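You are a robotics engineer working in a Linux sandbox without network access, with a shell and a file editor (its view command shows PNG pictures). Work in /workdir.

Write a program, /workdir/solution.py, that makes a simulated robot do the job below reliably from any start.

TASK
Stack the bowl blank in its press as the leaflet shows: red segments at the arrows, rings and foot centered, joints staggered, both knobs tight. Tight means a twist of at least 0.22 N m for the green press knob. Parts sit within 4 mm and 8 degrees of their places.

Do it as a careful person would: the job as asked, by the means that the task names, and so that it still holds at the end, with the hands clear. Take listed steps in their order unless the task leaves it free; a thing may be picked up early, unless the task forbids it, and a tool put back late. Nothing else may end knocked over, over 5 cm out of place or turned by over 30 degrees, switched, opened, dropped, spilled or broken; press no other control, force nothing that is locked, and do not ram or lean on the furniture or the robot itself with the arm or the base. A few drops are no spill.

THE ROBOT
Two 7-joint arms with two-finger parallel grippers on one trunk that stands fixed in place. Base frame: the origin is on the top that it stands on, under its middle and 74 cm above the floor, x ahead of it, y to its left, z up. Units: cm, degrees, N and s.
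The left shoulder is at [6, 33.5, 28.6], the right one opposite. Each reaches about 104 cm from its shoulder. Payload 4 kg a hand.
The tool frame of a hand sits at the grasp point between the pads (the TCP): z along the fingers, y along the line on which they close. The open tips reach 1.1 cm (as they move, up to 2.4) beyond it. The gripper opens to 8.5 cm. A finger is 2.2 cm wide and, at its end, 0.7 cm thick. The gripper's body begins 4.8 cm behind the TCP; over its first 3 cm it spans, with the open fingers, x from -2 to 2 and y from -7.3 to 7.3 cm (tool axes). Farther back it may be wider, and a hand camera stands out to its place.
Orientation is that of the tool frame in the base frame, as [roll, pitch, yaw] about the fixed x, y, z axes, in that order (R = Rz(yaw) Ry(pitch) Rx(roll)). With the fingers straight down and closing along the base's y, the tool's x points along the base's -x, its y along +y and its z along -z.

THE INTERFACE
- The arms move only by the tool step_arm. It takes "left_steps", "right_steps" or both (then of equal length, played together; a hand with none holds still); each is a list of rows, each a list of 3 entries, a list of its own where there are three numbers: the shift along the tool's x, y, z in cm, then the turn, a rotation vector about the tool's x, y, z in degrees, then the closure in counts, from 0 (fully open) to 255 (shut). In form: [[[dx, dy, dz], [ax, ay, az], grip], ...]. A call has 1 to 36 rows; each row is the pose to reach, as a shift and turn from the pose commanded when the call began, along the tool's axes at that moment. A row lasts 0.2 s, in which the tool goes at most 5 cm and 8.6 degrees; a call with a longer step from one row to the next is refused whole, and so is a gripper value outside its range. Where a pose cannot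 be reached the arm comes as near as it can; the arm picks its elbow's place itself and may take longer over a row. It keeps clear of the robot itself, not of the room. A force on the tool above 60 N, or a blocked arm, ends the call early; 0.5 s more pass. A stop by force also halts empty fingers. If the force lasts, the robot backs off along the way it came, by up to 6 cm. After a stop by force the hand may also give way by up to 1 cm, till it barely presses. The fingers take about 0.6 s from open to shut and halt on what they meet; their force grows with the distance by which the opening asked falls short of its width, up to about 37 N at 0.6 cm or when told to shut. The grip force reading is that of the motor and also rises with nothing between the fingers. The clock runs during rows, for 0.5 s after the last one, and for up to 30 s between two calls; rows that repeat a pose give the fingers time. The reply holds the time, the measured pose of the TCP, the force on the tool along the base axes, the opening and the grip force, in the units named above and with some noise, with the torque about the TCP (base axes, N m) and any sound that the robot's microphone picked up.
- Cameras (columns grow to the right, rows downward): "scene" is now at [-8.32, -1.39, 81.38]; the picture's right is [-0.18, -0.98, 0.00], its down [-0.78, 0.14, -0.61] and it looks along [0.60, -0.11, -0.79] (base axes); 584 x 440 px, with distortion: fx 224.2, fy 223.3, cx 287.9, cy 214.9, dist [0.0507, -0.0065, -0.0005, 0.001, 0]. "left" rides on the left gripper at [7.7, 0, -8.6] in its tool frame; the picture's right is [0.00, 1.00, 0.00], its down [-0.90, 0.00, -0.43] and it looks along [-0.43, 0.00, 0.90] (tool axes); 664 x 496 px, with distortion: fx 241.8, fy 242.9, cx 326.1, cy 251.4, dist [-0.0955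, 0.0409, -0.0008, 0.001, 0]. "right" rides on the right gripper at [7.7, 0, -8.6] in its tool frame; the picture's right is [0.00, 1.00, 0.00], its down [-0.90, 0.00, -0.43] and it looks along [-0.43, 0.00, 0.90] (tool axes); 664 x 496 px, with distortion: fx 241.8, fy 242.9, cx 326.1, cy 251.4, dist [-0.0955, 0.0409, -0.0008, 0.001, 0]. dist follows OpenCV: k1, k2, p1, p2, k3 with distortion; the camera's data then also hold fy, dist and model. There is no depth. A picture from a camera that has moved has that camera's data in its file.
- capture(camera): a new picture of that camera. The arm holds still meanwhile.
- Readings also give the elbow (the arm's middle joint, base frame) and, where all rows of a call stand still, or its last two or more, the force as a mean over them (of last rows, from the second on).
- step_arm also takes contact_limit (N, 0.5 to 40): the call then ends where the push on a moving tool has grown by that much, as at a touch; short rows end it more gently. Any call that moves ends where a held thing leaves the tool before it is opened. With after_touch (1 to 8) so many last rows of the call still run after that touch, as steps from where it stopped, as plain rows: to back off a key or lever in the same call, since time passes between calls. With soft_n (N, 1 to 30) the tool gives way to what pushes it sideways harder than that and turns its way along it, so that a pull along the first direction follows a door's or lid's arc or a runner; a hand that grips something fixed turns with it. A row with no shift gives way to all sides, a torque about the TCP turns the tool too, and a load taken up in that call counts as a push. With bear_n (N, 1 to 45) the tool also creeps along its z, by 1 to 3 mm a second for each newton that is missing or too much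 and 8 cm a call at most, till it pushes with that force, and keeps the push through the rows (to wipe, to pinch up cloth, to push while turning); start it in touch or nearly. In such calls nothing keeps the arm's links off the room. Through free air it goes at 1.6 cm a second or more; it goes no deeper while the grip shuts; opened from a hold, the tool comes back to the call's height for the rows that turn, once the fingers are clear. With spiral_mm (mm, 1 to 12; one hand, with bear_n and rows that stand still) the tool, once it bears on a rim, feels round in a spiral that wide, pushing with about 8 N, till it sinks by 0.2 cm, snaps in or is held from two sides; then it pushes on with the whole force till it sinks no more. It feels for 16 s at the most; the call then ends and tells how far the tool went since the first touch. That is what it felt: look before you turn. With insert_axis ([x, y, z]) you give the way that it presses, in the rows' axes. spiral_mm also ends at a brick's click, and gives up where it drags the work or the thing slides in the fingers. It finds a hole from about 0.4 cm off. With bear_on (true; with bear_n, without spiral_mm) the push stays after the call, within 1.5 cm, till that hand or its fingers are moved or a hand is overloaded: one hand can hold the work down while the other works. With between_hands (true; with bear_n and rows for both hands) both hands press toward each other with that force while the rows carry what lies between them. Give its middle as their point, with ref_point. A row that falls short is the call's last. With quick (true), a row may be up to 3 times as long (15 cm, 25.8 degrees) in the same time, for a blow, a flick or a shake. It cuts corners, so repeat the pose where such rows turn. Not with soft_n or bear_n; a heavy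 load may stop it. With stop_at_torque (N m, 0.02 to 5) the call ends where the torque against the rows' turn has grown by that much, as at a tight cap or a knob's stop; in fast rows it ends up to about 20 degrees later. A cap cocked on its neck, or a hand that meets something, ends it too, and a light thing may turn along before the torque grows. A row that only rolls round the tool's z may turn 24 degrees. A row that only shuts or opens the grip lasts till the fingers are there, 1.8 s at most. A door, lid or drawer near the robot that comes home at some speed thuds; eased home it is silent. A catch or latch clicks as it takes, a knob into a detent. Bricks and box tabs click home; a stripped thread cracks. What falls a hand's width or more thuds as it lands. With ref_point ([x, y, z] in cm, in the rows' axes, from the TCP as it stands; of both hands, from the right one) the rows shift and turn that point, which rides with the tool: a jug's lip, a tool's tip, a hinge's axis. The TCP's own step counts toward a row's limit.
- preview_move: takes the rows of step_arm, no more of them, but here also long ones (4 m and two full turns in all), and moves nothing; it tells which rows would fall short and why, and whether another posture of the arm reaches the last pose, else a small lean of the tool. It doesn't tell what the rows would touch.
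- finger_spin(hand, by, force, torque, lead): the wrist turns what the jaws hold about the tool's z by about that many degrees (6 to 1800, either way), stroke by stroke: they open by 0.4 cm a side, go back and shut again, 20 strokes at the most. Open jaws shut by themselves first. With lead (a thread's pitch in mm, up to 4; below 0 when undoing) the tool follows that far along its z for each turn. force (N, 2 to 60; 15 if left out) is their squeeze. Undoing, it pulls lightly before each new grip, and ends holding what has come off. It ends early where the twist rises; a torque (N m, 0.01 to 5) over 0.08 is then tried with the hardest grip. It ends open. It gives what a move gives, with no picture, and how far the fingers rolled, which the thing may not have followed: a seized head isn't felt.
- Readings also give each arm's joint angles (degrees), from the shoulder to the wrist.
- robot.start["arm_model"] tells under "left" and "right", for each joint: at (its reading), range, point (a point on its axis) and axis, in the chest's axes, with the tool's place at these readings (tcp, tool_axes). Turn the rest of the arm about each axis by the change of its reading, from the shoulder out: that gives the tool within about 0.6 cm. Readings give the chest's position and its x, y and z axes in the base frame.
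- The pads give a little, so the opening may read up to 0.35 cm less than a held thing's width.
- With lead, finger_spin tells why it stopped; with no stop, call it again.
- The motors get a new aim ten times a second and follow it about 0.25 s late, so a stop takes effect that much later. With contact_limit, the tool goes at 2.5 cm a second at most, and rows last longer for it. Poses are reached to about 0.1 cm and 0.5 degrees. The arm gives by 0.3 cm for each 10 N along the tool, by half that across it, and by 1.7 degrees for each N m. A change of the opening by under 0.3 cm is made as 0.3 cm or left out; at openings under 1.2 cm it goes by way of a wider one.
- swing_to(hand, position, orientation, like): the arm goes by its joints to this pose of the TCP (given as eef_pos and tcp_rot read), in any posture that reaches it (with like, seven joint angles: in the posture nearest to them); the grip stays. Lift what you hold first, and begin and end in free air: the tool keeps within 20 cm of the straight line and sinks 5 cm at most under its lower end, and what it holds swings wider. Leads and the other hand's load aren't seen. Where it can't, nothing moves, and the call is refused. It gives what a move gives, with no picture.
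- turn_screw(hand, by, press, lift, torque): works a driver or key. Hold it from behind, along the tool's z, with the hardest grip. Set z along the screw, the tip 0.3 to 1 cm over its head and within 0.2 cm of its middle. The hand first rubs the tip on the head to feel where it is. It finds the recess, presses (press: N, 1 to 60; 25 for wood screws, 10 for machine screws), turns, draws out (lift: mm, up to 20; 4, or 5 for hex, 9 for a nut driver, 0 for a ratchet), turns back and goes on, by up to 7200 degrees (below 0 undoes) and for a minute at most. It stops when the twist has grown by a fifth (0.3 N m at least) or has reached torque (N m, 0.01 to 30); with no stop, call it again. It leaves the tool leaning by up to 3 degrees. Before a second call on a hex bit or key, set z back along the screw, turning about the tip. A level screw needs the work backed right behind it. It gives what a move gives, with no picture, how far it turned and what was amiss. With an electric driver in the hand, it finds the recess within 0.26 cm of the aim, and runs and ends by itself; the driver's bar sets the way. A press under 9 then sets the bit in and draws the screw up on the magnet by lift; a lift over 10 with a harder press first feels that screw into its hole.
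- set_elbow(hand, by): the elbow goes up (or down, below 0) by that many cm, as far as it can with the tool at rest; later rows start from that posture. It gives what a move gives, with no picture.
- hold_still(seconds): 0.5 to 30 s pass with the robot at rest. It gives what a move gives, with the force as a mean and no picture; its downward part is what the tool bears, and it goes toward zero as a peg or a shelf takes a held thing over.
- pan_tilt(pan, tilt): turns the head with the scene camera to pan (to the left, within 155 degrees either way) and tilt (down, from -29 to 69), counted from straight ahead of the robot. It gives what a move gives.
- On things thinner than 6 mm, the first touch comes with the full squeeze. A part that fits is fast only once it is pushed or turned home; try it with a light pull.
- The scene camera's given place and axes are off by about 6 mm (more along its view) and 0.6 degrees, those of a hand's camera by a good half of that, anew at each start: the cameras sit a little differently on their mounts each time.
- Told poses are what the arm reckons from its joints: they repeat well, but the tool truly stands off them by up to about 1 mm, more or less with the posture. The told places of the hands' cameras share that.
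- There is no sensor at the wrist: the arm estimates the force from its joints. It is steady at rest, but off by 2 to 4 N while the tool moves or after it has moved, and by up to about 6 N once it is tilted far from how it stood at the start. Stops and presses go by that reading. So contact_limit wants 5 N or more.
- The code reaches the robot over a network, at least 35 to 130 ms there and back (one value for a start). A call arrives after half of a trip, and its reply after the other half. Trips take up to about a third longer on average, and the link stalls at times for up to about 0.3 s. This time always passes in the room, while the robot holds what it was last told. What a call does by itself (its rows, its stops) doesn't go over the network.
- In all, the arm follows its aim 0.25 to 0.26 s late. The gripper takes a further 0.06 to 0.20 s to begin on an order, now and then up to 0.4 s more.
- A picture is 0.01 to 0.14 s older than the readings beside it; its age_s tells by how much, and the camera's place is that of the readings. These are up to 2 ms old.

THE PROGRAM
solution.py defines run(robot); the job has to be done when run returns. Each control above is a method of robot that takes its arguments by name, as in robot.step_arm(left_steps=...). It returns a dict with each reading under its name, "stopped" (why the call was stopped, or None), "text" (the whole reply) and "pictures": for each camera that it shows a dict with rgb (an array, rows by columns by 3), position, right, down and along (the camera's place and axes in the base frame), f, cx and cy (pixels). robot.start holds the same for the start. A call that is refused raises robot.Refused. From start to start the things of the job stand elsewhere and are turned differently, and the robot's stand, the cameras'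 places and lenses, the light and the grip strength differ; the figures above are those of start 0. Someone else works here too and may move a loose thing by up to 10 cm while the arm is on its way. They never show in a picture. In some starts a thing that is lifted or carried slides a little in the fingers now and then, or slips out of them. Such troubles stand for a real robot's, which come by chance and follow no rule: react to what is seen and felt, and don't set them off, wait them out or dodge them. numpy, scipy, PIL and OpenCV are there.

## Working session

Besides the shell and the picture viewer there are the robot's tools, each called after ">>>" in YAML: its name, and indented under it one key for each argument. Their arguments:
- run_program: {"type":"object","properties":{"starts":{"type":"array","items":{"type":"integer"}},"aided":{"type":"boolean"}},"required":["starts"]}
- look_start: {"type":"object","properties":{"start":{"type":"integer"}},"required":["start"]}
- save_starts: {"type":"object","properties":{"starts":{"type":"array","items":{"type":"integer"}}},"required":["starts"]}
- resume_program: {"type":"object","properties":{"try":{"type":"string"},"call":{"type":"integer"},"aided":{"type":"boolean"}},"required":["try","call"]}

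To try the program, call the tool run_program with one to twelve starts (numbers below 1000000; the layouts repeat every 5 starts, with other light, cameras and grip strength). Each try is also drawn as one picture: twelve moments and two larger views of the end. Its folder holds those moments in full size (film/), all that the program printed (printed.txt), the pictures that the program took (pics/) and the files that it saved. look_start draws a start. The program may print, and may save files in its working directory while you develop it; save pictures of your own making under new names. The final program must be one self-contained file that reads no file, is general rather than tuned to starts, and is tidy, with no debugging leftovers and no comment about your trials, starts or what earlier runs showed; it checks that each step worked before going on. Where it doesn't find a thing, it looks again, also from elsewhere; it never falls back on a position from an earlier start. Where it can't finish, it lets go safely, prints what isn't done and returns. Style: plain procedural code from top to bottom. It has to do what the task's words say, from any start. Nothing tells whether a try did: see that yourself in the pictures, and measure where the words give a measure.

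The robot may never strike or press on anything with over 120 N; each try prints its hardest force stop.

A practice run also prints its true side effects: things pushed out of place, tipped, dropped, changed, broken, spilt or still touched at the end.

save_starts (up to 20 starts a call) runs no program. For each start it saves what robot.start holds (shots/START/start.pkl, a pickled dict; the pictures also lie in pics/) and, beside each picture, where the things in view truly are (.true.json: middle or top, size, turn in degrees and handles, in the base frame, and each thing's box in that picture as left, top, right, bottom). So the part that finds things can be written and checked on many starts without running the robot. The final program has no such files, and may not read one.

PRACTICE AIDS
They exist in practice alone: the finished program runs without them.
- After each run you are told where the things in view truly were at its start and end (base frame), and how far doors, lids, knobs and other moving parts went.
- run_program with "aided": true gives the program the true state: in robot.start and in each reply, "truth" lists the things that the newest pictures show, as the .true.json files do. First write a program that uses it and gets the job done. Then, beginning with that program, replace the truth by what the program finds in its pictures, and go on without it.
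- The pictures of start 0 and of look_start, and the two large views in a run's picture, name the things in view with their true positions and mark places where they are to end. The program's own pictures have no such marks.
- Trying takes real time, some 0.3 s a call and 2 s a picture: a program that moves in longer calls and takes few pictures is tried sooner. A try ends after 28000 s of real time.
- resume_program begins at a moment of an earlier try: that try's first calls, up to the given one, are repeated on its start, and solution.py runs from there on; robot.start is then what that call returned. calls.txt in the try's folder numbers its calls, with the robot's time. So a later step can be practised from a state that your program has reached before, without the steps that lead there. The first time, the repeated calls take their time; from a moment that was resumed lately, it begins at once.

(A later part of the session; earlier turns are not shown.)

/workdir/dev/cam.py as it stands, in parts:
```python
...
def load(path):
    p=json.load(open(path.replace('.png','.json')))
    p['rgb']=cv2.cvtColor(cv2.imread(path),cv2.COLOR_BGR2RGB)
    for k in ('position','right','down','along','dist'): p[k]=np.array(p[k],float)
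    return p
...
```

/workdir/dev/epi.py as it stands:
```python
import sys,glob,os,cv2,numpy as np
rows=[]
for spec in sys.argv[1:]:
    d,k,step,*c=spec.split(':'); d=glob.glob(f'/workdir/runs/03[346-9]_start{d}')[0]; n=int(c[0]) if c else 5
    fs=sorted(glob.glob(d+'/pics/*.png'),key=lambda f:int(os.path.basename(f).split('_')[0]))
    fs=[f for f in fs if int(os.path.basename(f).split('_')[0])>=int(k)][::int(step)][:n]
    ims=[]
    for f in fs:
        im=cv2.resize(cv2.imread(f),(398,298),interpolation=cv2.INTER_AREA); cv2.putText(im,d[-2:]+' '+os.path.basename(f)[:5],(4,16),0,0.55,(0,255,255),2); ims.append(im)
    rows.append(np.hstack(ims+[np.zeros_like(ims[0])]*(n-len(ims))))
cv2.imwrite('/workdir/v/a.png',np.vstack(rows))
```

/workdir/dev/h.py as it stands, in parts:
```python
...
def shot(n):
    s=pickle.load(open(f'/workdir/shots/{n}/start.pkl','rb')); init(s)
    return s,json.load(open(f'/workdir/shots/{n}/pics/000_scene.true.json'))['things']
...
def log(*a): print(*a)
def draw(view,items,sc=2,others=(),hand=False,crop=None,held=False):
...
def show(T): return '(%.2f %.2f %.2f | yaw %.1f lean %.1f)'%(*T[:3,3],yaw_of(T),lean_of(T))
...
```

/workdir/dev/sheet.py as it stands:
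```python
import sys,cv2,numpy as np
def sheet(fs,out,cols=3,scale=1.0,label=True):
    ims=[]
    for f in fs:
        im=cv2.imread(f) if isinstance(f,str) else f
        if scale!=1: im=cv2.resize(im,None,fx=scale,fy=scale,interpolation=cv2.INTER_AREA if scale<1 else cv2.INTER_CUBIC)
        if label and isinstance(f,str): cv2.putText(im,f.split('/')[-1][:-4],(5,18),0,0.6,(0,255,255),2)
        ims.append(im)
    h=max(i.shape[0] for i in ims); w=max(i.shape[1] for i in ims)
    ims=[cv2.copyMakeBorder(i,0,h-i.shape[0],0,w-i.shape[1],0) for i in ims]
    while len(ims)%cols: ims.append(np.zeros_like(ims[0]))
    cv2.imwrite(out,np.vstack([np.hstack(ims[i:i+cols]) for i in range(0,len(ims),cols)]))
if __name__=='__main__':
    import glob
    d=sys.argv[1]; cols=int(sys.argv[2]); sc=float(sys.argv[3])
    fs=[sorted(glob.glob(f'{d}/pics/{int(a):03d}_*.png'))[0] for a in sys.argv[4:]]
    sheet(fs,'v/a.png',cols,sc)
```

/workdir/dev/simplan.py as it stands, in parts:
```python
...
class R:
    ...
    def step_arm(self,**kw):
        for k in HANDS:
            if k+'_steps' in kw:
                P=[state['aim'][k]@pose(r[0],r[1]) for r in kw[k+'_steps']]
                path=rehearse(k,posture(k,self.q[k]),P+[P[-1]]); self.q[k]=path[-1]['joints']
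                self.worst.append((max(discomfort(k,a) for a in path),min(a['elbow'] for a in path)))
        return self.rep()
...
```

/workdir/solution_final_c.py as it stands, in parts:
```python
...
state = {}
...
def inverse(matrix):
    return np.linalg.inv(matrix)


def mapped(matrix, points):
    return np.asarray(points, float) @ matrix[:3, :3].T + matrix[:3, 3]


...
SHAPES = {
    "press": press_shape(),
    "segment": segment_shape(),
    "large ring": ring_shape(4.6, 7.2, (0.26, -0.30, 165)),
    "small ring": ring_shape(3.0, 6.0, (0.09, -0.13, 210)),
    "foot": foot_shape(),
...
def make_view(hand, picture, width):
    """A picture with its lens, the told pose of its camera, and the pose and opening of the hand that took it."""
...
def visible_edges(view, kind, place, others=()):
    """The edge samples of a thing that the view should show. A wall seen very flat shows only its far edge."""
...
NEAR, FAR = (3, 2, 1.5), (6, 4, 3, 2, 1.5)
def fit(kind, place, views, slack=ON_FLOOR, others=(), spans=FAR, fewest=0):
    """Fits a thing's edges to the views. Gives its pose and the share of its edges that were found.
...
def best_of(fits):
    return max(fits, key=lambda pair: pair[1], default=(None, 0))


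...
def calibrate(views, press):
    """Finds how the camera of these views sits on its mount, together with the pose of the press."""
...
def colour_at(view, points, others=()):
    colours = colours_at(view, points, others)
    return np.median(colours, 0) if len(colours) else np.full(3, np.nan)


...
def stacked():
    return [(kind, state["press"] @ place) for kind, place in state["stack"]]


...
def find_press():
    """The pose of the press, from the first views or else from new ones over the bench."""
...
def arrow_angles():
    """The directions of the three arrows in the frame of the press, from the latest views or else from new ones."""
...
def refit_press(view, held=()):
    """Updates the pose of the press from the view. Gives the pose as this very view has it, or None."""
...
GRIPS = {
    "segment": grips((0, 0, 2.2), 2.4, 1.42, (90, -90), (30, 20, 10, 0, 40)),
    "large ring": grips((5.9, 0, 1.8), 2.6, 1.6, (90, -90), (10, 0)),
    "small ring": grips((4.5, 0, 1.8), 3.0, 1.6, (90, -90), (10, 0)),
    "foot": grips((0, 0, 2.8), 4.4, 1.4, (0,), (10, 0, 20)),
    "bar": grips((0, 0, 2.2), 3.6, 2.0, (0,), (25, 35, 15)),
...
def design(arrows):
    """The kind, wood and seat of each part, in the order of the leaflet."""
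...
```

View /workdir/v/b.png

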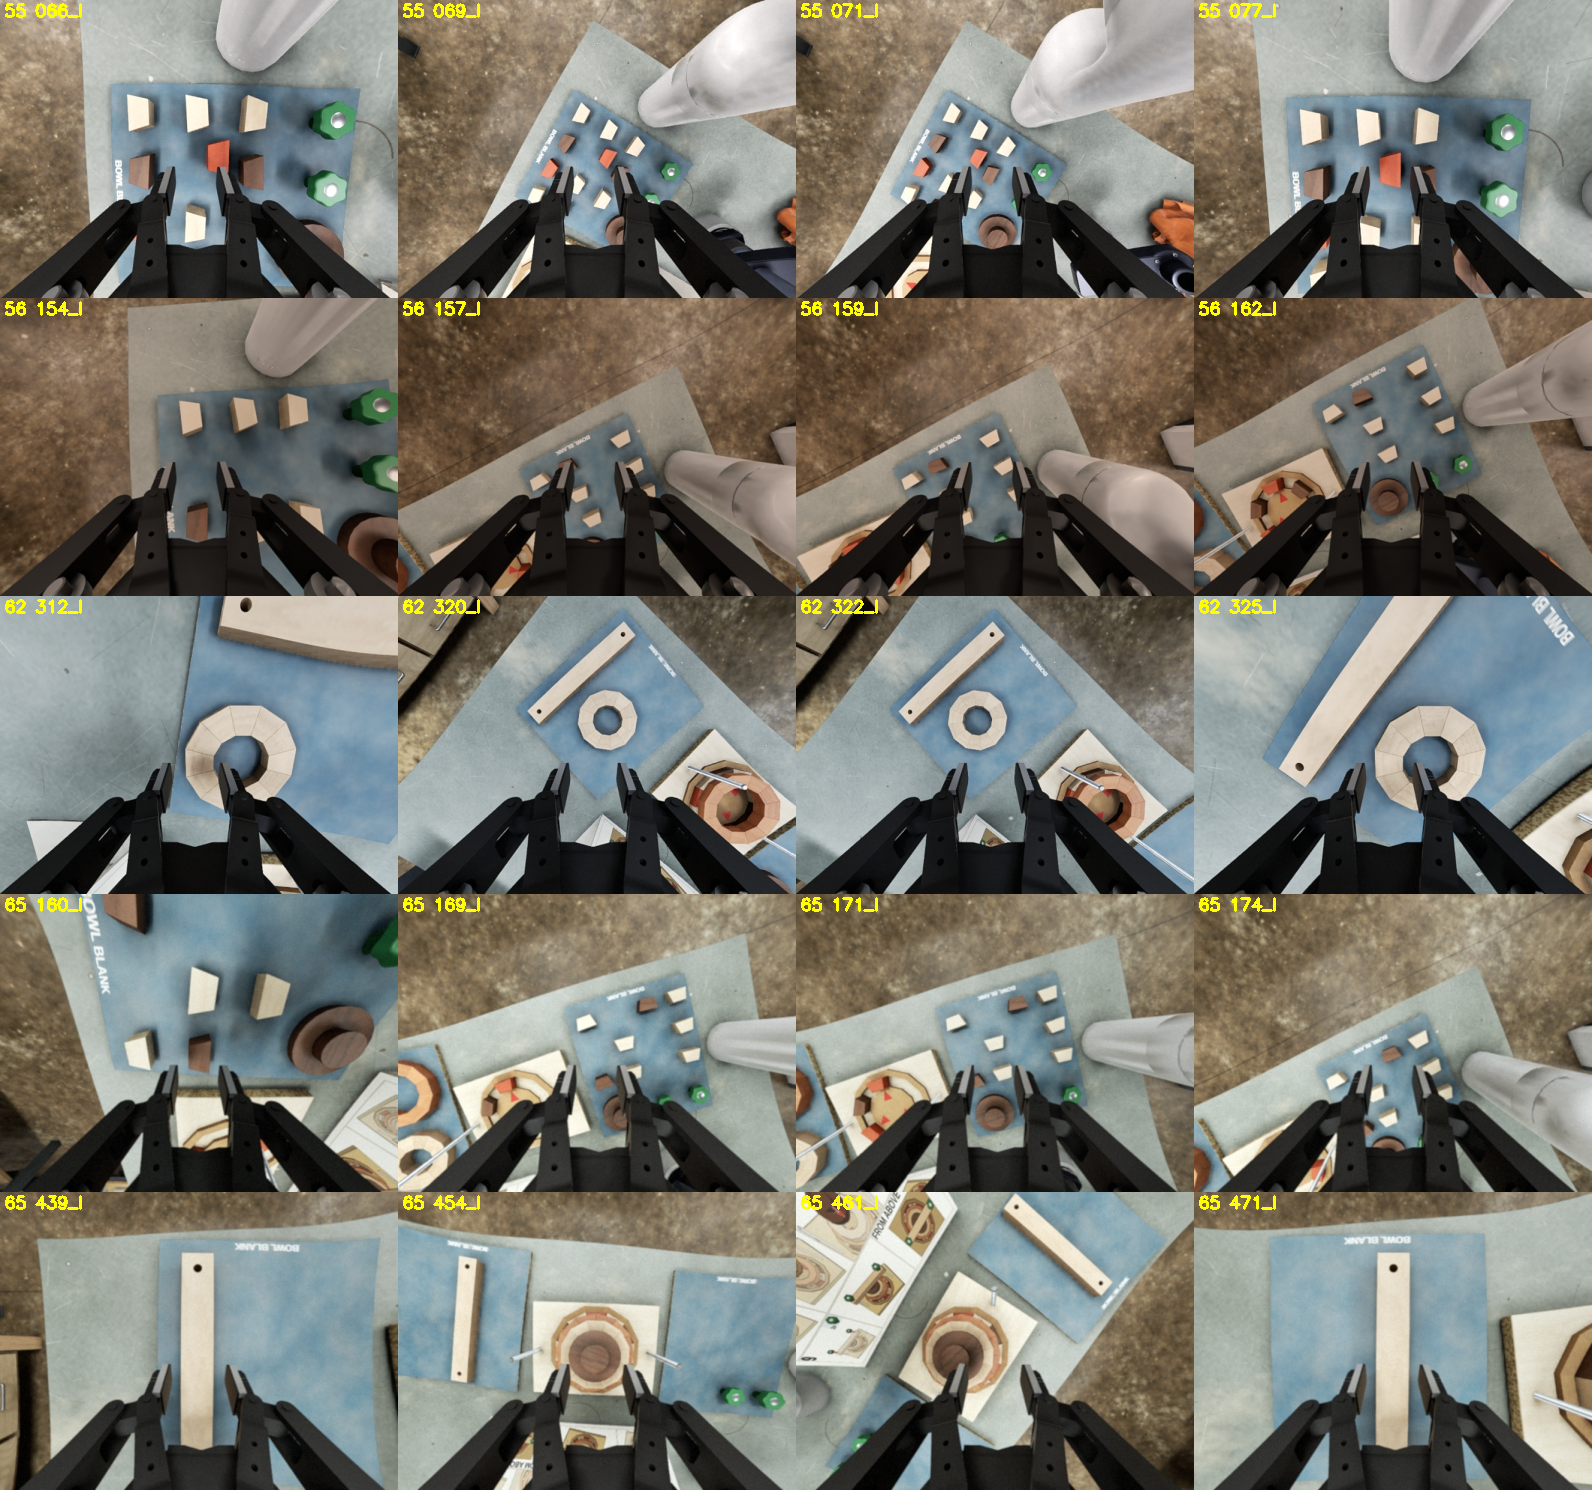

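```bash
cd /workdir; python3 dev/epi.py 60:323:1:5 65:375:1:5; grep -n "" runs/037_start60/calls.txt | sed -n '308,336p' | cut -d: -f2 | tr '\n' ';'; echo; sed -n '360,385p' runs/038_start65/calls.txt | tr '\n' ';'; cat src/c_motion.py | sed -n '60,330p'
```

```text
308 644.8 s capture;309 645.7 s step_arm;310 647.7 s step_arm;311 649.1 s step_arm;312 650.5 s step_arm;313 650.6 s capture;314 652.8 s preview_move;315 657.2 s step_arm;316 657.2 s capture;317 658.1 s step_arm;318 659.6 s step_arm;319 660.6 s step_arm;320 664.8 s step_arm;321 664.9 s capture;322 665.9 s step_arm;323 666.0 s capture;324 666.9 s step_arm;325 668.4 s step_arm;326 669.4 s step_arm;327 670.8 s step_arm;328 670.8 s capture;329 671.2 s preview_move;330 674.6 s step_arm;331 674.6 s capture;332 675.5 s step_arm;333 677.5 s step_arm;334 678.6 s step_arm;335 682.3 s step_arm;336 682.3 s capture;
360 708.6 s step_arm;361 710.4 s step_arm;362 711.9 s step_arm;363 713.4 s step_arm;364 713.5 s capture;365 714.0 s preview_move;366 717.3 s step_arm;367 717.4 s capture;368 719.3 s step_arm;369 720.9 s step_arm;370 722.0 s step_arm;371 726.6 s step_arm;372 726.6 s capture;373 729.0 s step_arm;374 729.1 s capture;375 730.0 s step_arm;376 731.5 s step_arm;377 733.0 s step_arm;378 734.4 s step_arm;379 734.5 s capture;380 735.2 s preview_move;381 738.6 s step_arm;382 738.7 s capture;383 739.5 s step_arm;384 741.5 s step_arm;385 742.7 s step_arm;HANDS = ("right", "left")
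UPPER_ARM, FOREARM, WRIST_BACK = 42.0, 31.4, 30.9
TRAVEL_Z, WIDE = 20.0, 8.5
# On the way, a load stays so high over the bench, and so far from known things, even if it sags. The hand stays nearer.
CARRY_Z, LOAD_GAP, HAND_GAP = 6.0, 3.5, 2.0
# Ways of doing a thing are weighed by a cost; from this cost on, a way is ruled out.
RULED_OUT = 100
# Points of the hand, and how far each of them has to stay from the middle of an arm's column.
BULGES = np.array([(0, 0, 0, 8.3), (0, 3.2, -6, 9.5), (0, -3.2, -6, 9.5), (8, 0, -11, 7.7),
                   (0, 0, -18, 11.2), (0, 0, -31, 11)])


def pointing(position, yaw, tilt=0.0):
    """Fingers down with the camera's side toward yaw; tilt leans the wrist away from the camera."""
    return pose(position, (0, 0, yaw)) @ pose(turn=(0, -tilt, 0)) @ pose(turn=(180, 0, 0))


def heading(tool):
    return np.degrees(np.arctan2(tool[0, 1], -tool[1, 1]))


def arm_line(hand, tool):
    """From the shoulder to the wrist."""
    return mapped(tool, (0, 0, -WRIST_BACK)) - state["shoulder"][hand]


def bearing(hand, tool):
    line = arm_line(hand, tool)
    return np.degrees(np.arctan2(line[1], line[0]))


def column_gap(tool):
    points = mapped(tool, BULGES[:, :3])[:, :2]
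    return min((np.linalg.norm(points - shoulder[:2], axis=1) - BULGES[:, 3]).min()
               for shoulder in state["shoulder"].values())


def strain(hand, tool):
    """The cost of a pose for this arm, reckoned with the elbow at its highest."""
    line = arm_line(hand, tool)
    length, ahead = np.linalg.norm(line), line[:2] / np.linalg.norm(line[:2])
    rise = np.arcsin(line[2] / length) + np.arccos(np.clip(
        (length ** 2 + UPPER_ARM ** 2 - FOREARM ** 2) / (2 * length * UPPER_ARM), -1, 1))
    elbow = UPPER_ARM * np.r_[np.cos(rise) * ahead, np.sin(rise)]
    wrist_bend = np.degrees(np.arccos(np.clip((line - elbow) @ tool[:3, 2] / FOREARM, -1, 1)))
    roll, gap = abs(wrapped(heading(tool) - bearing(hand, tool))), column_gap(tool)
    return (RULED_OUT * (not 27.2 < length < 71.5 or wrist_bend > 114 or gap < 0)
            + 0.4 * max(0, 33 - length, length - 63) + 0.2 * max(0, np.degrees(rise) - 80)
            + 0.15 * max(0, wrist_bend - 95, 20 - wrist_bend) + 0.06 * max(0, roll - 135)
            + 0.3 * max(0, 8 - gap) + 2 * max(0, 2.5 - gap))


def crowding(tool, width, points, solids, floor):
    """The cost of a pose of the hand among these points and solids; it is ruled out where the hand would touch."""
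    corners = [mapped(tool, body) for body in hand_corners(round(width, 1))]
    points = mapped(inverse(tool), points)
    points = np.vstack([points[np.linalg.norm(points, axis=1) < 20], (50, 50, 50)])
    gaps = [min((points @ planes[:, :3].T + planes[:, 3]).max(1).min(),
                (solids[..., :3] @ body.T + solids[..., 3:]).max(1).min())
            for planes, body in zip(hand_solids(round(width, 1)), corners)]
    above = [body[:, 2].min() - floor for body in corners]
    return (RULED_OUT * (min(gaps[:2] + above[:2]) < 0.1 or min(gaps[2:]) < 0.25 or min(above[2:]) < 0.8)
            + 4 * max(0, 1.3 - min(gaps[2:])))


def posture(hand, joints):
    """The arm at these joint angles: its tool, the height of its elbow, and how the tool moves with each joint."""
    model, link, points, axes = state["arm"][hand], state["chest"], [], []
    for point, axis, change in zip(model["point"], model["axis"], joints - model["at"]):
        points.append(mapped(link, point))
        axes.append(link[:3, :3] @ axis)
        link = link @ pose(point, axis * change) @ pose(-point)
    tool = link @ pose(model["tcp"])
    tool[:3, :3] = tool[:3, :3] @ model["tool_axes"].T
    rates = np.vstack([np.radians(np.cross(axes, tool[:3, 3] - points)).T, np.transpose(axes)])
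    return dict(joints=joints, tool=tool, elbow=points[3][2], rates=rates, stuck=False)


def rehearse(hand, arm, poses):
    """The postures along the poses. Like the robot, it turns the joints as little as it can, within their ranges."""
    path = []
    for tool in poses:
        wanted, step, free = difference(tool, arm["tool"]), np.zeros(7), np.ones(7, bool)
        low, high = state["arm"][hand]["range"].T - arm["joints"]
        for _ in range(2):
            rest = wanted - arm["rates"][:, ~free] @ step[~free]
            step[free] = np.linalg.lstsq(arm["rates"][:, free], rest, rcond=None)[0]
            free, step = free & (low < step) & (step < high), np.clip(step, low, high)
            if free.all():
                break
        stuck = np.linalg.norm(arm["rates"] @ step - wanted) > 0.3 or np.abs(step).max() > 35
        arm = dict(posture(hand, arm["joints"] + step), stuck=stuck)
        path.append(arm)
    return path


def with_high_elbow(hand, arm):
    """The posture with the same pose of the tool and the elbow nearly at its highest."""
    tool = arm["tool"]
    for _ in range(30):
        idle = 5 * np.linalg.svd(arm["rates"])[2][-1]
        higher = max((posture(hand, arm["joints"] + step) for step in (idle, -idle)), key=lambda a: a["elbow"])
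        if higher["elbow"] < arm["elbow"] + 0.12:
            break
        arm = rehearse(hand, higher, [tool])[0]
    return arm


def discomfort(hand, arm):
    """The cost of a posture: joints near their ends, a twisted arm, a low elbow, the hand at a column."""
    low, high = state["arm"][hand]["range"].T
    margins = np.minimum(arm["joints"] - low, high - arm["joints"])
    return (RULED_OUT * (arm["stuck"] or arm["elbow"] < 40) + 8 * (margins < 1).sum()
            + 0.15 * np.maximum(0, 20 - margins).sum() + 0.0003 * (arm["joints"][[2, 4]] ** 2).sum()
            + 0.4 * max(0, 50 - arm["elbow"]) + 5 * max(0, 1.5 - column_gap(arm["tool"])))


def between(start, goal, turn=None, stride=4.0, swing=8.4):
    """Poses along the straight way, turning by turn about the vertical (the short way if left out)."""
    turn = wrapped(heading(goal) - heading(start)) if turn is None else turn
    rest = turn_of(inverse(start) @ level(0, 0, 0, -turn) @ goal)
    count = int(np.ceil(max(apart(start, goal) / stride, (abs(turn) + np.linalg.norm(rest)) / swing, 1)))
    poses = []
    for share in np.arange(1, count + 1) / count:
        poses.append(level(0, 0, 0, share * turn) @ start @ pose(turn=share * rest))
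        poses[-1][:3, 3] = start[:3, 3] + share * (goal[:3, 3] - start[:3, 3])
    return poses


def route(hand, start, goal, turn, upright, **pace):
    """The legs of a way up, across and down. The hand turns where the arm is freest, and may go upright."""
    if abs(turn) < 5 and np.linalg.norm((start - goal)[:2, 3]) < 1:
        return [between(start, goal, **pace)]
    first, last = (raised(tool, max(TRAVEL_Z, tool[2, 3])) for tool in (start, goal))
    leaving, coming = (pointing(tool[:3, 3], heading(tool)) if upright else tool for tool in (first, last))
    way = np.linspace(first[:3, 3], last[:3, 3], 9)
    spot = min(way, key=lambda point: abs(np.linalg.norm(point[:2] - state["shoulder"][hand][:2]) - 47))
    before, after = shifted(leaving, spot - way[0]), shifted(coming, spot - way[-1])
    stops = [start, first, leaving, before, after, coming, last, goal]
    legs = [(here, there, turn if here is before else None) for here, there in zip(stops, stops[1:])]
    return [between(*leg, **pace) for leg in legs if leg[2] or not np.allclose(*leg[:2], atol=0.01)]


def carry_height(hand, tool, points):
    """How low this pose may be set for the hand and its load to stay well clear of the bench and the points."""
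    held, tool = state["held"][hand], raised(tool, 2 * TRAVEL_Z)
    load, width = tool @ held["pose"], round(held["width"], 1)
    room = min(heights(held["kind"], load).min(), mapped(tool, np.vstack(hand_corners(width)))[:, 2].min()) - CARRY_Z
    shares = [entry(points, points + (0, 0, room), *body).min()
              for body in ((tool, hand_solids(width), HAND_GAP), (load, SHAPES[held["kind"]]["solids"], LOAD_GAP))]
    return tool[2, 3] - room * min(1, *shares)


def carried(hand, start, legs, least):
    """The same way, but as high as the load needs and no higher, so that a part that falls comes to little harm."""
    points, goal = cloud(surroundings()), legs[-1][-1]
    points = points[points[:, 2] > CARRY_Z - LOAD_GAP]
    legs = [[tool for tool in leg if tool[2, 3] > TRAVEL_Z - 0.01] for leg in legs]
    needs = [start[2, 3]] + [max(least, carry_height(hand, tool, points)) for tool in sum(legs, [])] + [goal[2, 3]]
    needs = np.max([needs[:-2], needs[1:-1], needs[2:]], 0)
    levels = iter(np.minimum(np.maximum.accumulate(needs), np.maximum.accumulate(needs[::-1])[::-1]))
    result = []
    for leg in legs:
        result.append([])
        for tool in leg:
            tool = raised(tool, next(levels))
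            result[-1] += between(start, tool, stride=4.5, swing=8.5) + [tool] * int(tool[2, 3] > start[2, 3] + 2)
            start = tool
    return result + [between(start, goal)]


def easiest_route(hand, arm, start, goal, beyond, failed=()):
    """The easiest way to the goal and beyond: either way round, upright or not, with a pause to lift the elbow."""
    short, options = wrapped(heading(goal) - heading(start)), []
    lowest = (0, TRAVEL_Z) if hand in state["held"] else (0,)
    for least, upright, turn in itertools.product(lowest, (False, True), (short, short - np.copysign(360, short))):
        legs = route(hand, start, goal, turn, upright)
        legs = carried(hand, start, legs, least) if hand in state["held"] and len(legs) > 1 else legs
        poses = sum(legs, [])
        whole = poses + between(goal, beyond)
        plain = rehearse(hand, arm, whole)
        least_roll = int(np.argmin([abs(passed["joints"][6]) for passed in plain[:len(poses)]]))
        for pause in {0, least_roll + 1, *itertools.accumulate(len(leg) for leg in legs)}:
            path = plain
            if pause:
                lifted = with_high_elbow(hand, plain[pause - 1])
                path = plain[:pause] + [lifted] + rehearse(hand, lifted, whole[pause:])
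            costs = [discomfort(hand, passed) for passed in path]
            cost = (max(costs) + costs[-1] + 0.005 * len(poses) + 0.4 * bool(pause) + 3 * bool(least)
                    + 15 * failed.count((upright, turn > 0)))
            options.append(dict(cost=cost, turn=turn, upright=upright, poses=poses, pause=pause, end=path[-1]))
            if options[-1]["cost"] < 0.8:
                return options[-1]
    return min(options, key=lambda option: option["cost"])


# ---------------------------------------------------------------- moving

def call(control, **arguments):
    reply = getattr(state["robot"], control)(**arguments)
    state["readings"].update(reply)
    state["calls"] = state.get("calls", 0) + 1  #D
    return reply


def reading(hand, name):
    return np.array(state["readings"][f"{hand}_{name}"], float)


def measured(hand):
    tool = pose(reading(hand, "eef_pos"))
    tool[:3, :3] = Rotation.from_euler("xyz", reading(hand, "tcp_rot"), degrees=True).as_matrix()
    return tool


def posture_now(hand):
    return posture(hand, reading(hand, "joint angles"))


def look(hand):
    """A new view, placed so that it agrees with the reading of the tool."""
    view = make_view(hand, call("capture", camera=hand)["pictures"][hand], float(reading(hand, "width")))
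    offset = reading(hand, "eef_pos") - view["tool"][:3, 3]
    view["told"], view["tool"] = shifted(view["told"], offset), shifted(view["tool"], offset)
    state["views"] = state["views"][-9:] + [view]
    log("look", hand, view["width"])  #D
    keep_view(view)  #D
    return view


def rows_for(hand, poses):
    origin, counts = inverse(state["aim"][hand]), int(np.clip(round((8.48 - state["opening"][hand]) * 30), 0, 255))
    rows = [[(origin @ tool)[:3, 3].tolist(), turn_of(origin @ tool).tolist(), counts] for tool in poses]
    return {f"{hand}_steps": rows}


def forget_aim(hand):
    state["aim"][hand], state["aim readings"][hand] = measured(hand), 1


def follow(hand, poses, touching=False, **options):
    """Runs the poses. Tells whether the hand got there.

    Rows count from the pose last commanded, which the robot doesn't tell. So the program keeps it
    as the aim, and refines it by the mean of the readings taken in free air.
    """
    for first in range(0, len(poses), 36):
        reply = call("step_arm", **rows_for(hand, poses[first:first + 36]), **options)
        aim = poses[first:first + 36][-1]
        error = difference(measured(hand), aim)
        log("  move", hand[0], aim[:3, 3], "h%.0f" % heading(aim), "err", error, "F", reading(hand, "contact_force"), "w", reading(hand, "width"), "j", reading(hand, "joint angles").round(), "el", reading(hand, "elbow")[2], options or "", extra(reply))  #D
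        if reply["stopped"] or not touching and (np.linalg.norm(error[:3]) > 0.4 or np.linalg.norm(error[3:]) > 2):
            forget_aim(hand)
            return False
        if not touching:
            state["aim readings"][hand] = min(state["aim readings"][hand] + 1, 8)
            aim = nudged(aim, error / state["aim readings"][hand])
        state["aim"][hand] = aim
    return True


def move(hand, goal, stride=4.0, **options):
    return follow(hand, between(state["aim"][hand], goal, stride=stride), **options)


def set_opening(hand, width):
    state["opening"][hand] = width
    follow(hand, [state["aim"][hand]], touching=True)


def lift_elbow(hand, least=0.5):
```

View /workdir/v/a.png

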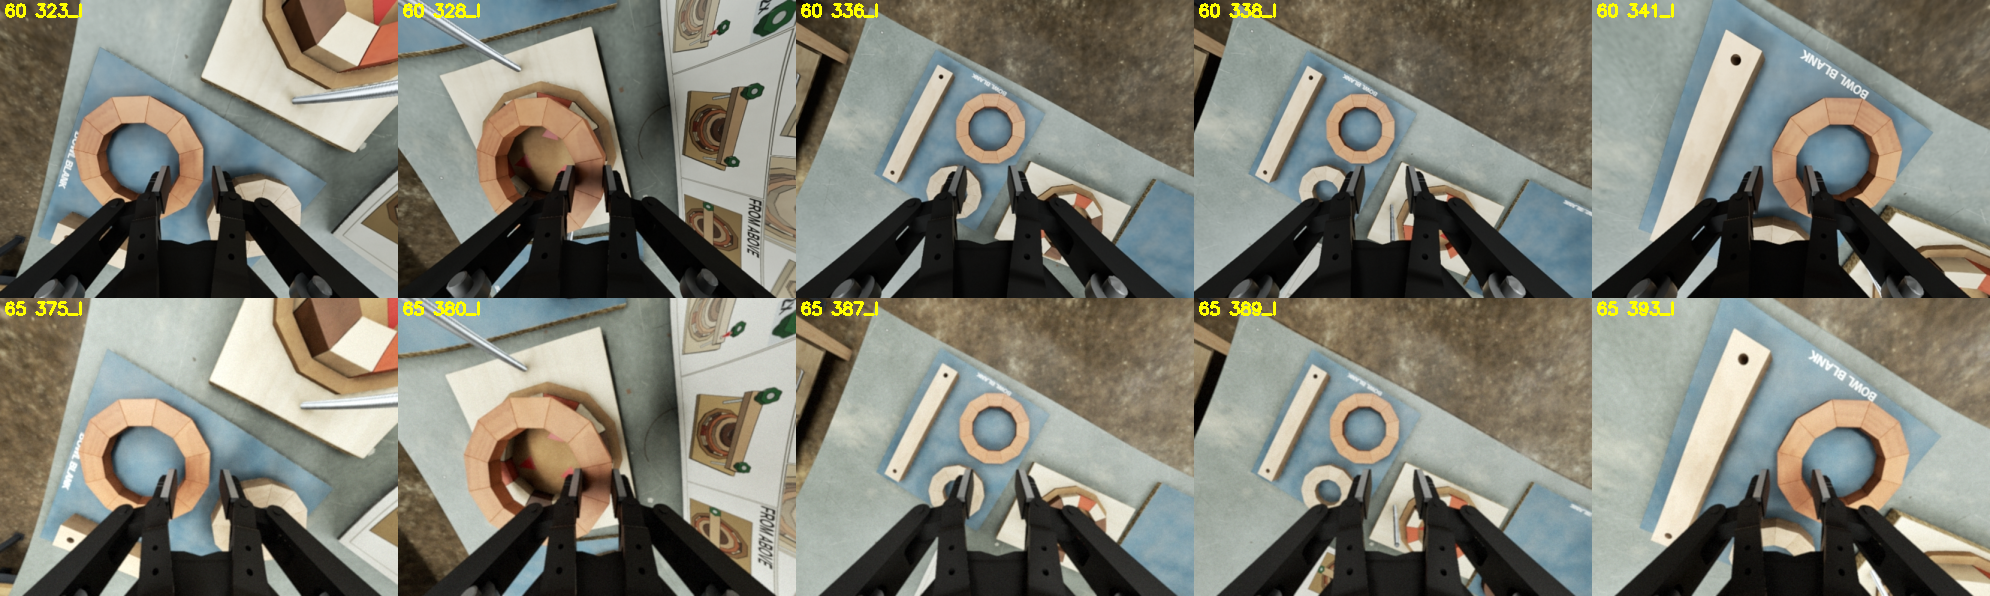

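```bash
cd /workdir/dev; cat > r60.py <<'EOF'
from h import *
import h
h.show=show
def setup(d):
    n=int(d.split('start')[1]); s,things=shot(n%5)
    fs=sorted(glob.glob(d+'/pics/*.png'),key=lambda f:int(os.path.basename(f).split('_')[0]))
    first=[f for f in fs if '000_' in f and 'scene' not in f]; fs=fs[3:]
    VV=lambda f,w: make_view(f.split('_')[-1][:-4],load(f),w)
    state.update(views=[VV(f,8.5) for f in first],loose=[],stack=[])
    press=find_press()
    for hand in ('left','right'):
        vs=[VV(f,8.5) for f in fs[:8] if hand in os.path.basename(f)]
        press,share=calibrate(vs,press)
        red, blue, green = SHAPES["press"]["colours"][0]
        colours = [colour_at(view, mapped(press, SHAPES["press"]["face"])) for view in vs]
        state["press"], state["tint"][hand] = press, np.nanmedian(colours, 0) - (red, blue, np.log(green + 4))
    state['views']=vs; state['design']=design(arrow_angles())
    return lambda k,w: VV(glob.glob(d+f'/pics/{k:03d}_*.png')[0],w)
if __name__=='__main__':
  ims=[]
  for d,k in (('037_start60',328),('038_start65',380),('037_start60',346),('037_start60',348)):
    VV=setup('/workdir/runs/'+d); state['stack']=[('segment',s) for _,_,s in state['design'][:12]]
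    v=VV(k,2.5)
    res=[fit('large ring',v['tool']@inverse(g['tool']),[v],np.array([0.1, 0.1, 0.02, 0.3, 0.3, 0.7]),spans=NEAR) for g in GRIPS['large ring']]
    ring,sh=best_of(res); print(d,k,'ring',show(ring),sh)
    others=stacked()+[('large ring',ring)]
    print('visible',len(visible_edges(v,'press',state['press'],others)),'of',len(SHAPES['press']['edges']))
    print(refit_press(v,[('large ring',ring)]) is not None)
    ims.append(draw(v,[('press',state['press'])],1,others))
  cv2.imwrite('/workdir/v/a.png',np.vstack([np.hstack(ims[:2]),np.hstack(ims[2:])]))
EOF
python3 r60.py | grep -v arrows
```

```text
037_start60 328 ring (40.82 3.47 8.52 | yaw 122.8 lean 9.9) 0.23863636363636365
visible 70 of 434
press (41.04 3.64 -0.02 | yaw 47.7 lean 0.1) 0.97
True
038_start65 380 ring (40.92 3.62 8.23 | yaw 122.9 lean 0.1) 0.40625
visible 71 of 434
press (40.96 3.75 -0.04 | yaw 47.9 lean 0.1) 0.97
True
037_start60 346 ring (41.08 3.65 8.31 | yaw 92.9 lean 0.2) 0.5909090909090909
visible 60 of 434
press (41.07 3.58 0.00 | yaw 47.7 lean 0.1) 0.86
True
037_start60 348 ring (41.08 3.56 5.13 | yaw 92.8 lean 0.2) 0.5287356321839081
visible 75 of 434
press (41.08 3.59 0.04 | yaw 47.7 lean 0.1) 0.97
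True
```

View /workdir/v/a.png

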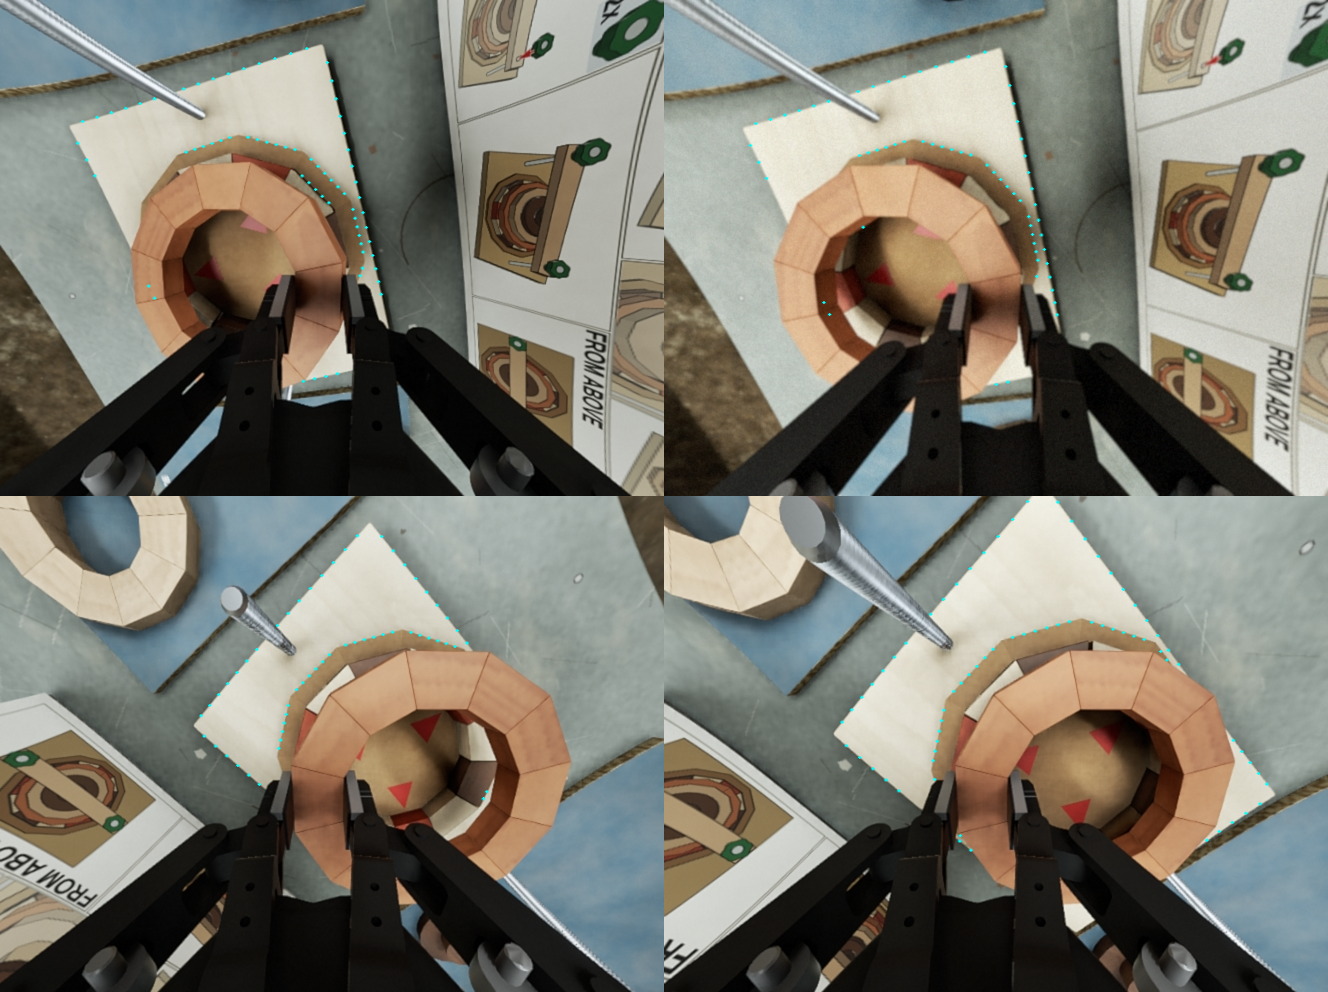

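>>> save_starts:
  starts: [60,65]

```text
shots/60: start.pkl, pics/000_scene.true.json, pics/000_right.true.json, pics/000_left.true.json
shots/65: start.pkl, pics/000_scene.true.json, pics/000_right.true.json, pics/000_left.true.json
```

```bash
cd /workdir/dev; sed -i "s/s,things=shot(n%5)/s,things=shot(n if os.path.exists(f'\/workdir\/shots\/{n}') else n%5)/; s/ims.append(draw(v,\[('press',state\['press'\])\],1,others))/ims.append(draw(v,[('large ring',ring)],1)); print([round(r[1],2) for r in res], state['camera on tool']['left'][:3,3])/" r60.py; python3 r60.py | grep -v arrows
```

```text
037_start60 328 ring (40.78 3.49 8.52 | yaw 122.8 lean 10.1) 0.25
visible 68 of 434
press (41.04 3.63 -0.02 | yaw 47.7 lean 0.1) 0.97
True
[np.float64(0.23), np.float64(0.25), np.float64(0.18), np.float64(0.24)] [ 7.65 -0.08 -8.56]
038_start65 380 ring (40.79 3.56 8.43 | yaw 123.1 lean 9.9) 0.4
visible 70 of 434
press (40.96 3.76 -0.03 | yaw 47.9 lean 0.1) 0.98
True
[np.float64(0.26), np.float64(0.4), np.float64(0.34), np.float64(0.28)] [ 7.75  0.04 -8.56]
037_start60 346 ring (41.09 3.51 8.32 | yaw 92.7 lean 0.5) 0.872093023255814
visible 60 of 434
press (41.06 3.58 0.01 | yaw 47.7 lean 0.1) 0.89
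True
[np.float64(0.13), np.float64(0.14), np.float64(0.87), np.float64(0.27)] [ 7.65 -0.08 -8.56]
037_start60 348 ring (41.10 3.46 5.15 | yaw 92.6 lean 0.5) 0.8571428571428571
visible 73 of 434
press (41.08 3.59 0.04 | yaw 47.7 lean 0.1) 0.97
True
[np.float64(0.15), np.float64(0.15), np.float64(0.86), np.float64(0.26)] [ 7.65 -0.08 -8.56]
```

View /workdir/v/a.png

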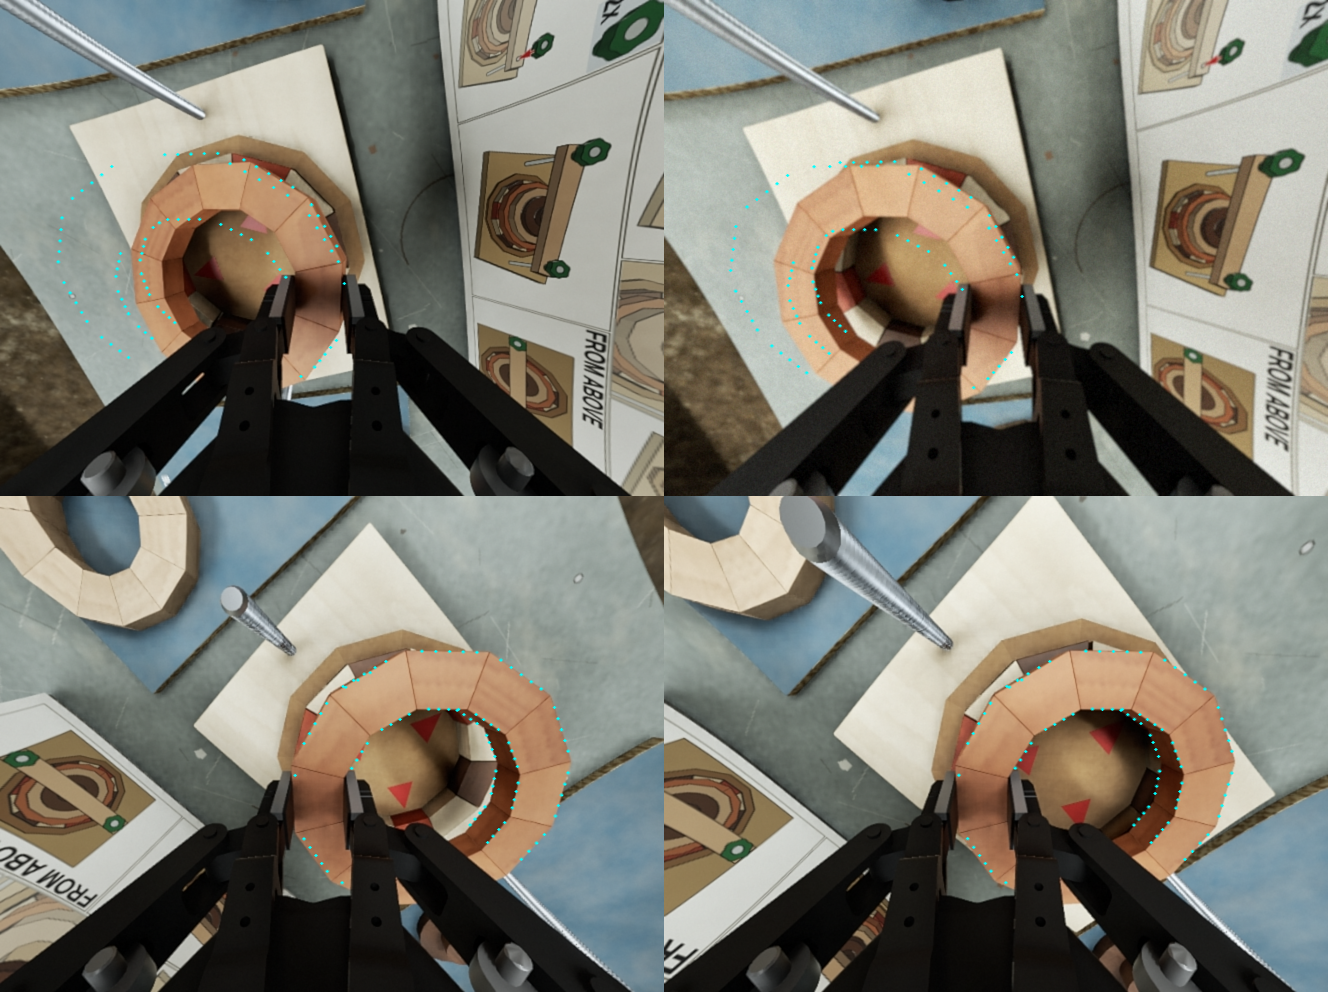

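```bash
cd /workdir; cat > solution.py <<'EOF'
import numpy as np
def brief(r):
    print({k:np.round(r[k],2).tolist() for k in ('left_eef_pos','left_tcp_rot','left_width','left_contact_force','left_ft_torque','left_gripper_force')}, r.get('stopped'))
def run(robot):
    brief(robot.start)
    w=robot.start['left_width']; counts=int(round((8.48-1.7)*30))
    robot.capture(camera='left'); robot.capture(camera='scene')
    for k in range(3):
        brief(robot.step_arm(left_steps=[[[0,0,-1.5],[0,0,0],counts]]*2))
        robot.capture(camera='left')
    brief(robot.hold_still(seconds=3)); robot.capture(camera='left')
EOF
sed -n '329,345p' runs/037_start60/calls.txt | tr '\n' ';'
```

```text
329 671.2 s preview_move;330 674.6 s step_arm;331 674.6 s capture;332 675.5 s step_arm;333 677.5 s step_arm;334 678.6 s step_arm;335 682.3 s step_arm;336 682.3 s capture;337 683.6 s step_arm;338 683.6 s capture;339 684.5 s step_arm;340 686.0 s step_arm;341 687.0 s step_arm;342 688.4 s step_arm;343 688.4 s capture;344 691.0 s preview_move;345 697.8 s step_arm;
```

>>> resume_program:
  try: "037_start60"
  call: 334

```text
start 60: the program ran to its end; ended at 686 s after 10 calls; force stops 0; side effects: bowl foot is still touched; picture: runs/040_start60/film.png
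truly, at the start (base frame, cm): bowl press middle [41.1, 3.7, 7.1], turned 48.0 degrees; red segment middle [23.1, -25.6, 2.0], turned 135.0 degrees; pale segment middle [23.0, -35.0, 2.0], turned -42.0 degrees; dark segment middle [18.4, -20.9, 2.0], turned 139.0 degrees; pale segment middle [37.2, -20.8, 2.0], turned 138.0 degrees; red segment middle [27.9, -11.5, 2.0], turned 136.0 degrees; pale segment middle [27.8, -20.9, 2.0], turned -47.0 degrees; dark segment middle [27.7, -30.3, 2.0], turned 131.0 degrees; pale segment middle [13.6, -25.7, 2.0], turned -49.0 degrees; red segment middle [32.5, -25.5, 2.0], turned -47.0 degrees; pale segment middle [23.1, -16.2, 2.0], turned -44.0 degrees; dark segment middle [32.5, -16.1, 2.0], turned 138.0 degrees; pale segment middle [18.3, -30.3, 2.0], turned -41.0 degrees; large glued ring middle [67.0, 13.2, 1.8], turned 42.0 degrees; small glued ring middle [56.3, 25.3, 1.8], turned 52.0 degrees; bowl foot middle [20.2, -6.7, 2.3], turned 45.0 degrees
truly, at the end (base frame, cm): bowl press middle [41.1, 3.7, 7.1], turned 48.0 degrees; red segment middle [34.8, 1.6, 3.2], turned -162.0 degrees; pale segment middle [36.6, -1.2, 3.2], turned -132.0 degrees; dark segment middle [47.4, 5.7, 3.2], turned 18.0 degrees; red segment middle [42.4, 10.1, 3.2], turned 78.0 degrees; pale segment middle [43.1, -2.6, 3.2], turned -73.0 degrees; dark segment middle [36.1, 8.1, 3.2], turned 138.0 degrees; pale segment middle [39.1, 10.0, 3.2], turned 108.0 degrees; red segment middle [46.0, -0.8, 3.2], turned -42.0 degrees; pale segment middle [34.7, 5.0, 3.2], turned 168.0 degrees; dark segment middle [39.7, -2.8, 3.2], turned -103.0 degrees; pale segment middle [47.5, 2.2, 3.2], turned -12.0 degrees; large glued ring middle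 [41.2, 3.7, 5.2], turned 63.0 degrees; small glued ring middle [41.1, 3.7, 7.0], turned 48.0 degrees; bowl foot middle [19.4, -6.7, 6.7], turned 45.0 degrees; press bar middle [72.6, 28.0, 2.0], turned 132.0 degrees
{'left_eef_pos': [19.9, -6.68, 4.68], 'left_tcp_rot': [180.0, -10.0, -5.1], 'left_width': 4.35, 'left_contact_force': [-1.6, 1.7, 1.5], 'left_ft_torque': [-0.09, -0.17, 0.01], 'left_gripper_force': 21.9} None
{'left_eef_pos': [19.67, -6.72, 6.16], 'left_tcp_rot': [180.0, -10.0, -5.1], 'left_width': 4.35, 'left_contact_force': [0.0, 3.1, 0.4], 'left_ft_torque': [-0.23, 0.03, -0.11], 'left_gripper_force': 27.1} None
{'left_eef_pos': [19.4, -6.72, 7.62], 'left_tcp_rot': [180.0, -10.0, -5.1], 'left_width': 4.35, 'left_contact_force': [-1.0, 3.2, -1.1], 'left_ft_torque': [-0.33, -0.2, -0.18], 'left_gripper_force': 27.8} None
{'left_eef_pos': [19.15, -6.69, 9.18], 'left_tcp_rot': [180.0, -10.1, -5.0], 'left_width': 4.35, 'left_contact_force': [-0.3, 2.3, -0.7], 'left_ft_torque': [-0.28, -0.04, -0.1], 'left_gripper_force': 27.8} None
{'left_eef_pos': [19.16, -6.65, 9.13], 'left_tcp_rot': [180.0, -10.0, -5.1], 'left_width': 4.35, 'left_contact_force': [-0.3, 2.4, -0.7], 'left_ft_torque': [-0.28, -0.06, -0.12], 'left_gripper_force': 27.6} None
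```

```bash
cd /workdir; cat > dev/callof.py <<'EOF'
import sys,glob,os
d=glob.glob('/workdir/runs/'+sys.argv[1])[0]
pics=sorted(int(os.path.basename(f).split('_')[0]) for f in glob.glob(d+'/pics/*.png'))[3:]
L=[l.strip() for l in open(d+'/calls.txt')]; caps=[int(l.split()[0]) for l in L if 'capture' in l]
print(len(pics),len(caps))
for k in map(int,sys.argv[2:]):
    c=caps[pics.index(k)]; print(k,'->',c,';'.join(L[c-1:c+12]))
EOF
python3 dev/callof.py 037_start60 323; python3 dev/callof.py 038_start65 375
```

```text
103 103
323 -> 284 284 601.3 s capture;285 602.2 s step_arm;286 603.8 s step_arm;287 604.9 s step_arm;288 609.8 s step_arm;289 609.9 s capture;290 615.4 s step_arm;291 619.5 s step_arm;292 620.5 s step_arm;293 621.8 s step_arm;294 621.9 s preview_move;295 625.9 s step_arm;296 625.9 s capture
130 130
375 -> 335 335 666.3 s capture;336 668.3 s step_arm;337 669.9 s step_arm;338 670.9 s step_arm;339 676.0 s step_arm;340 676.1 s capture;341 681.6 s step_arm;342 685.9 s step_arm;343 686.9 s step_arm;344 688.2 s step_arm;345 688.4 s preview_move;346 692.2 s step_arm;347 692.3 s capture
```

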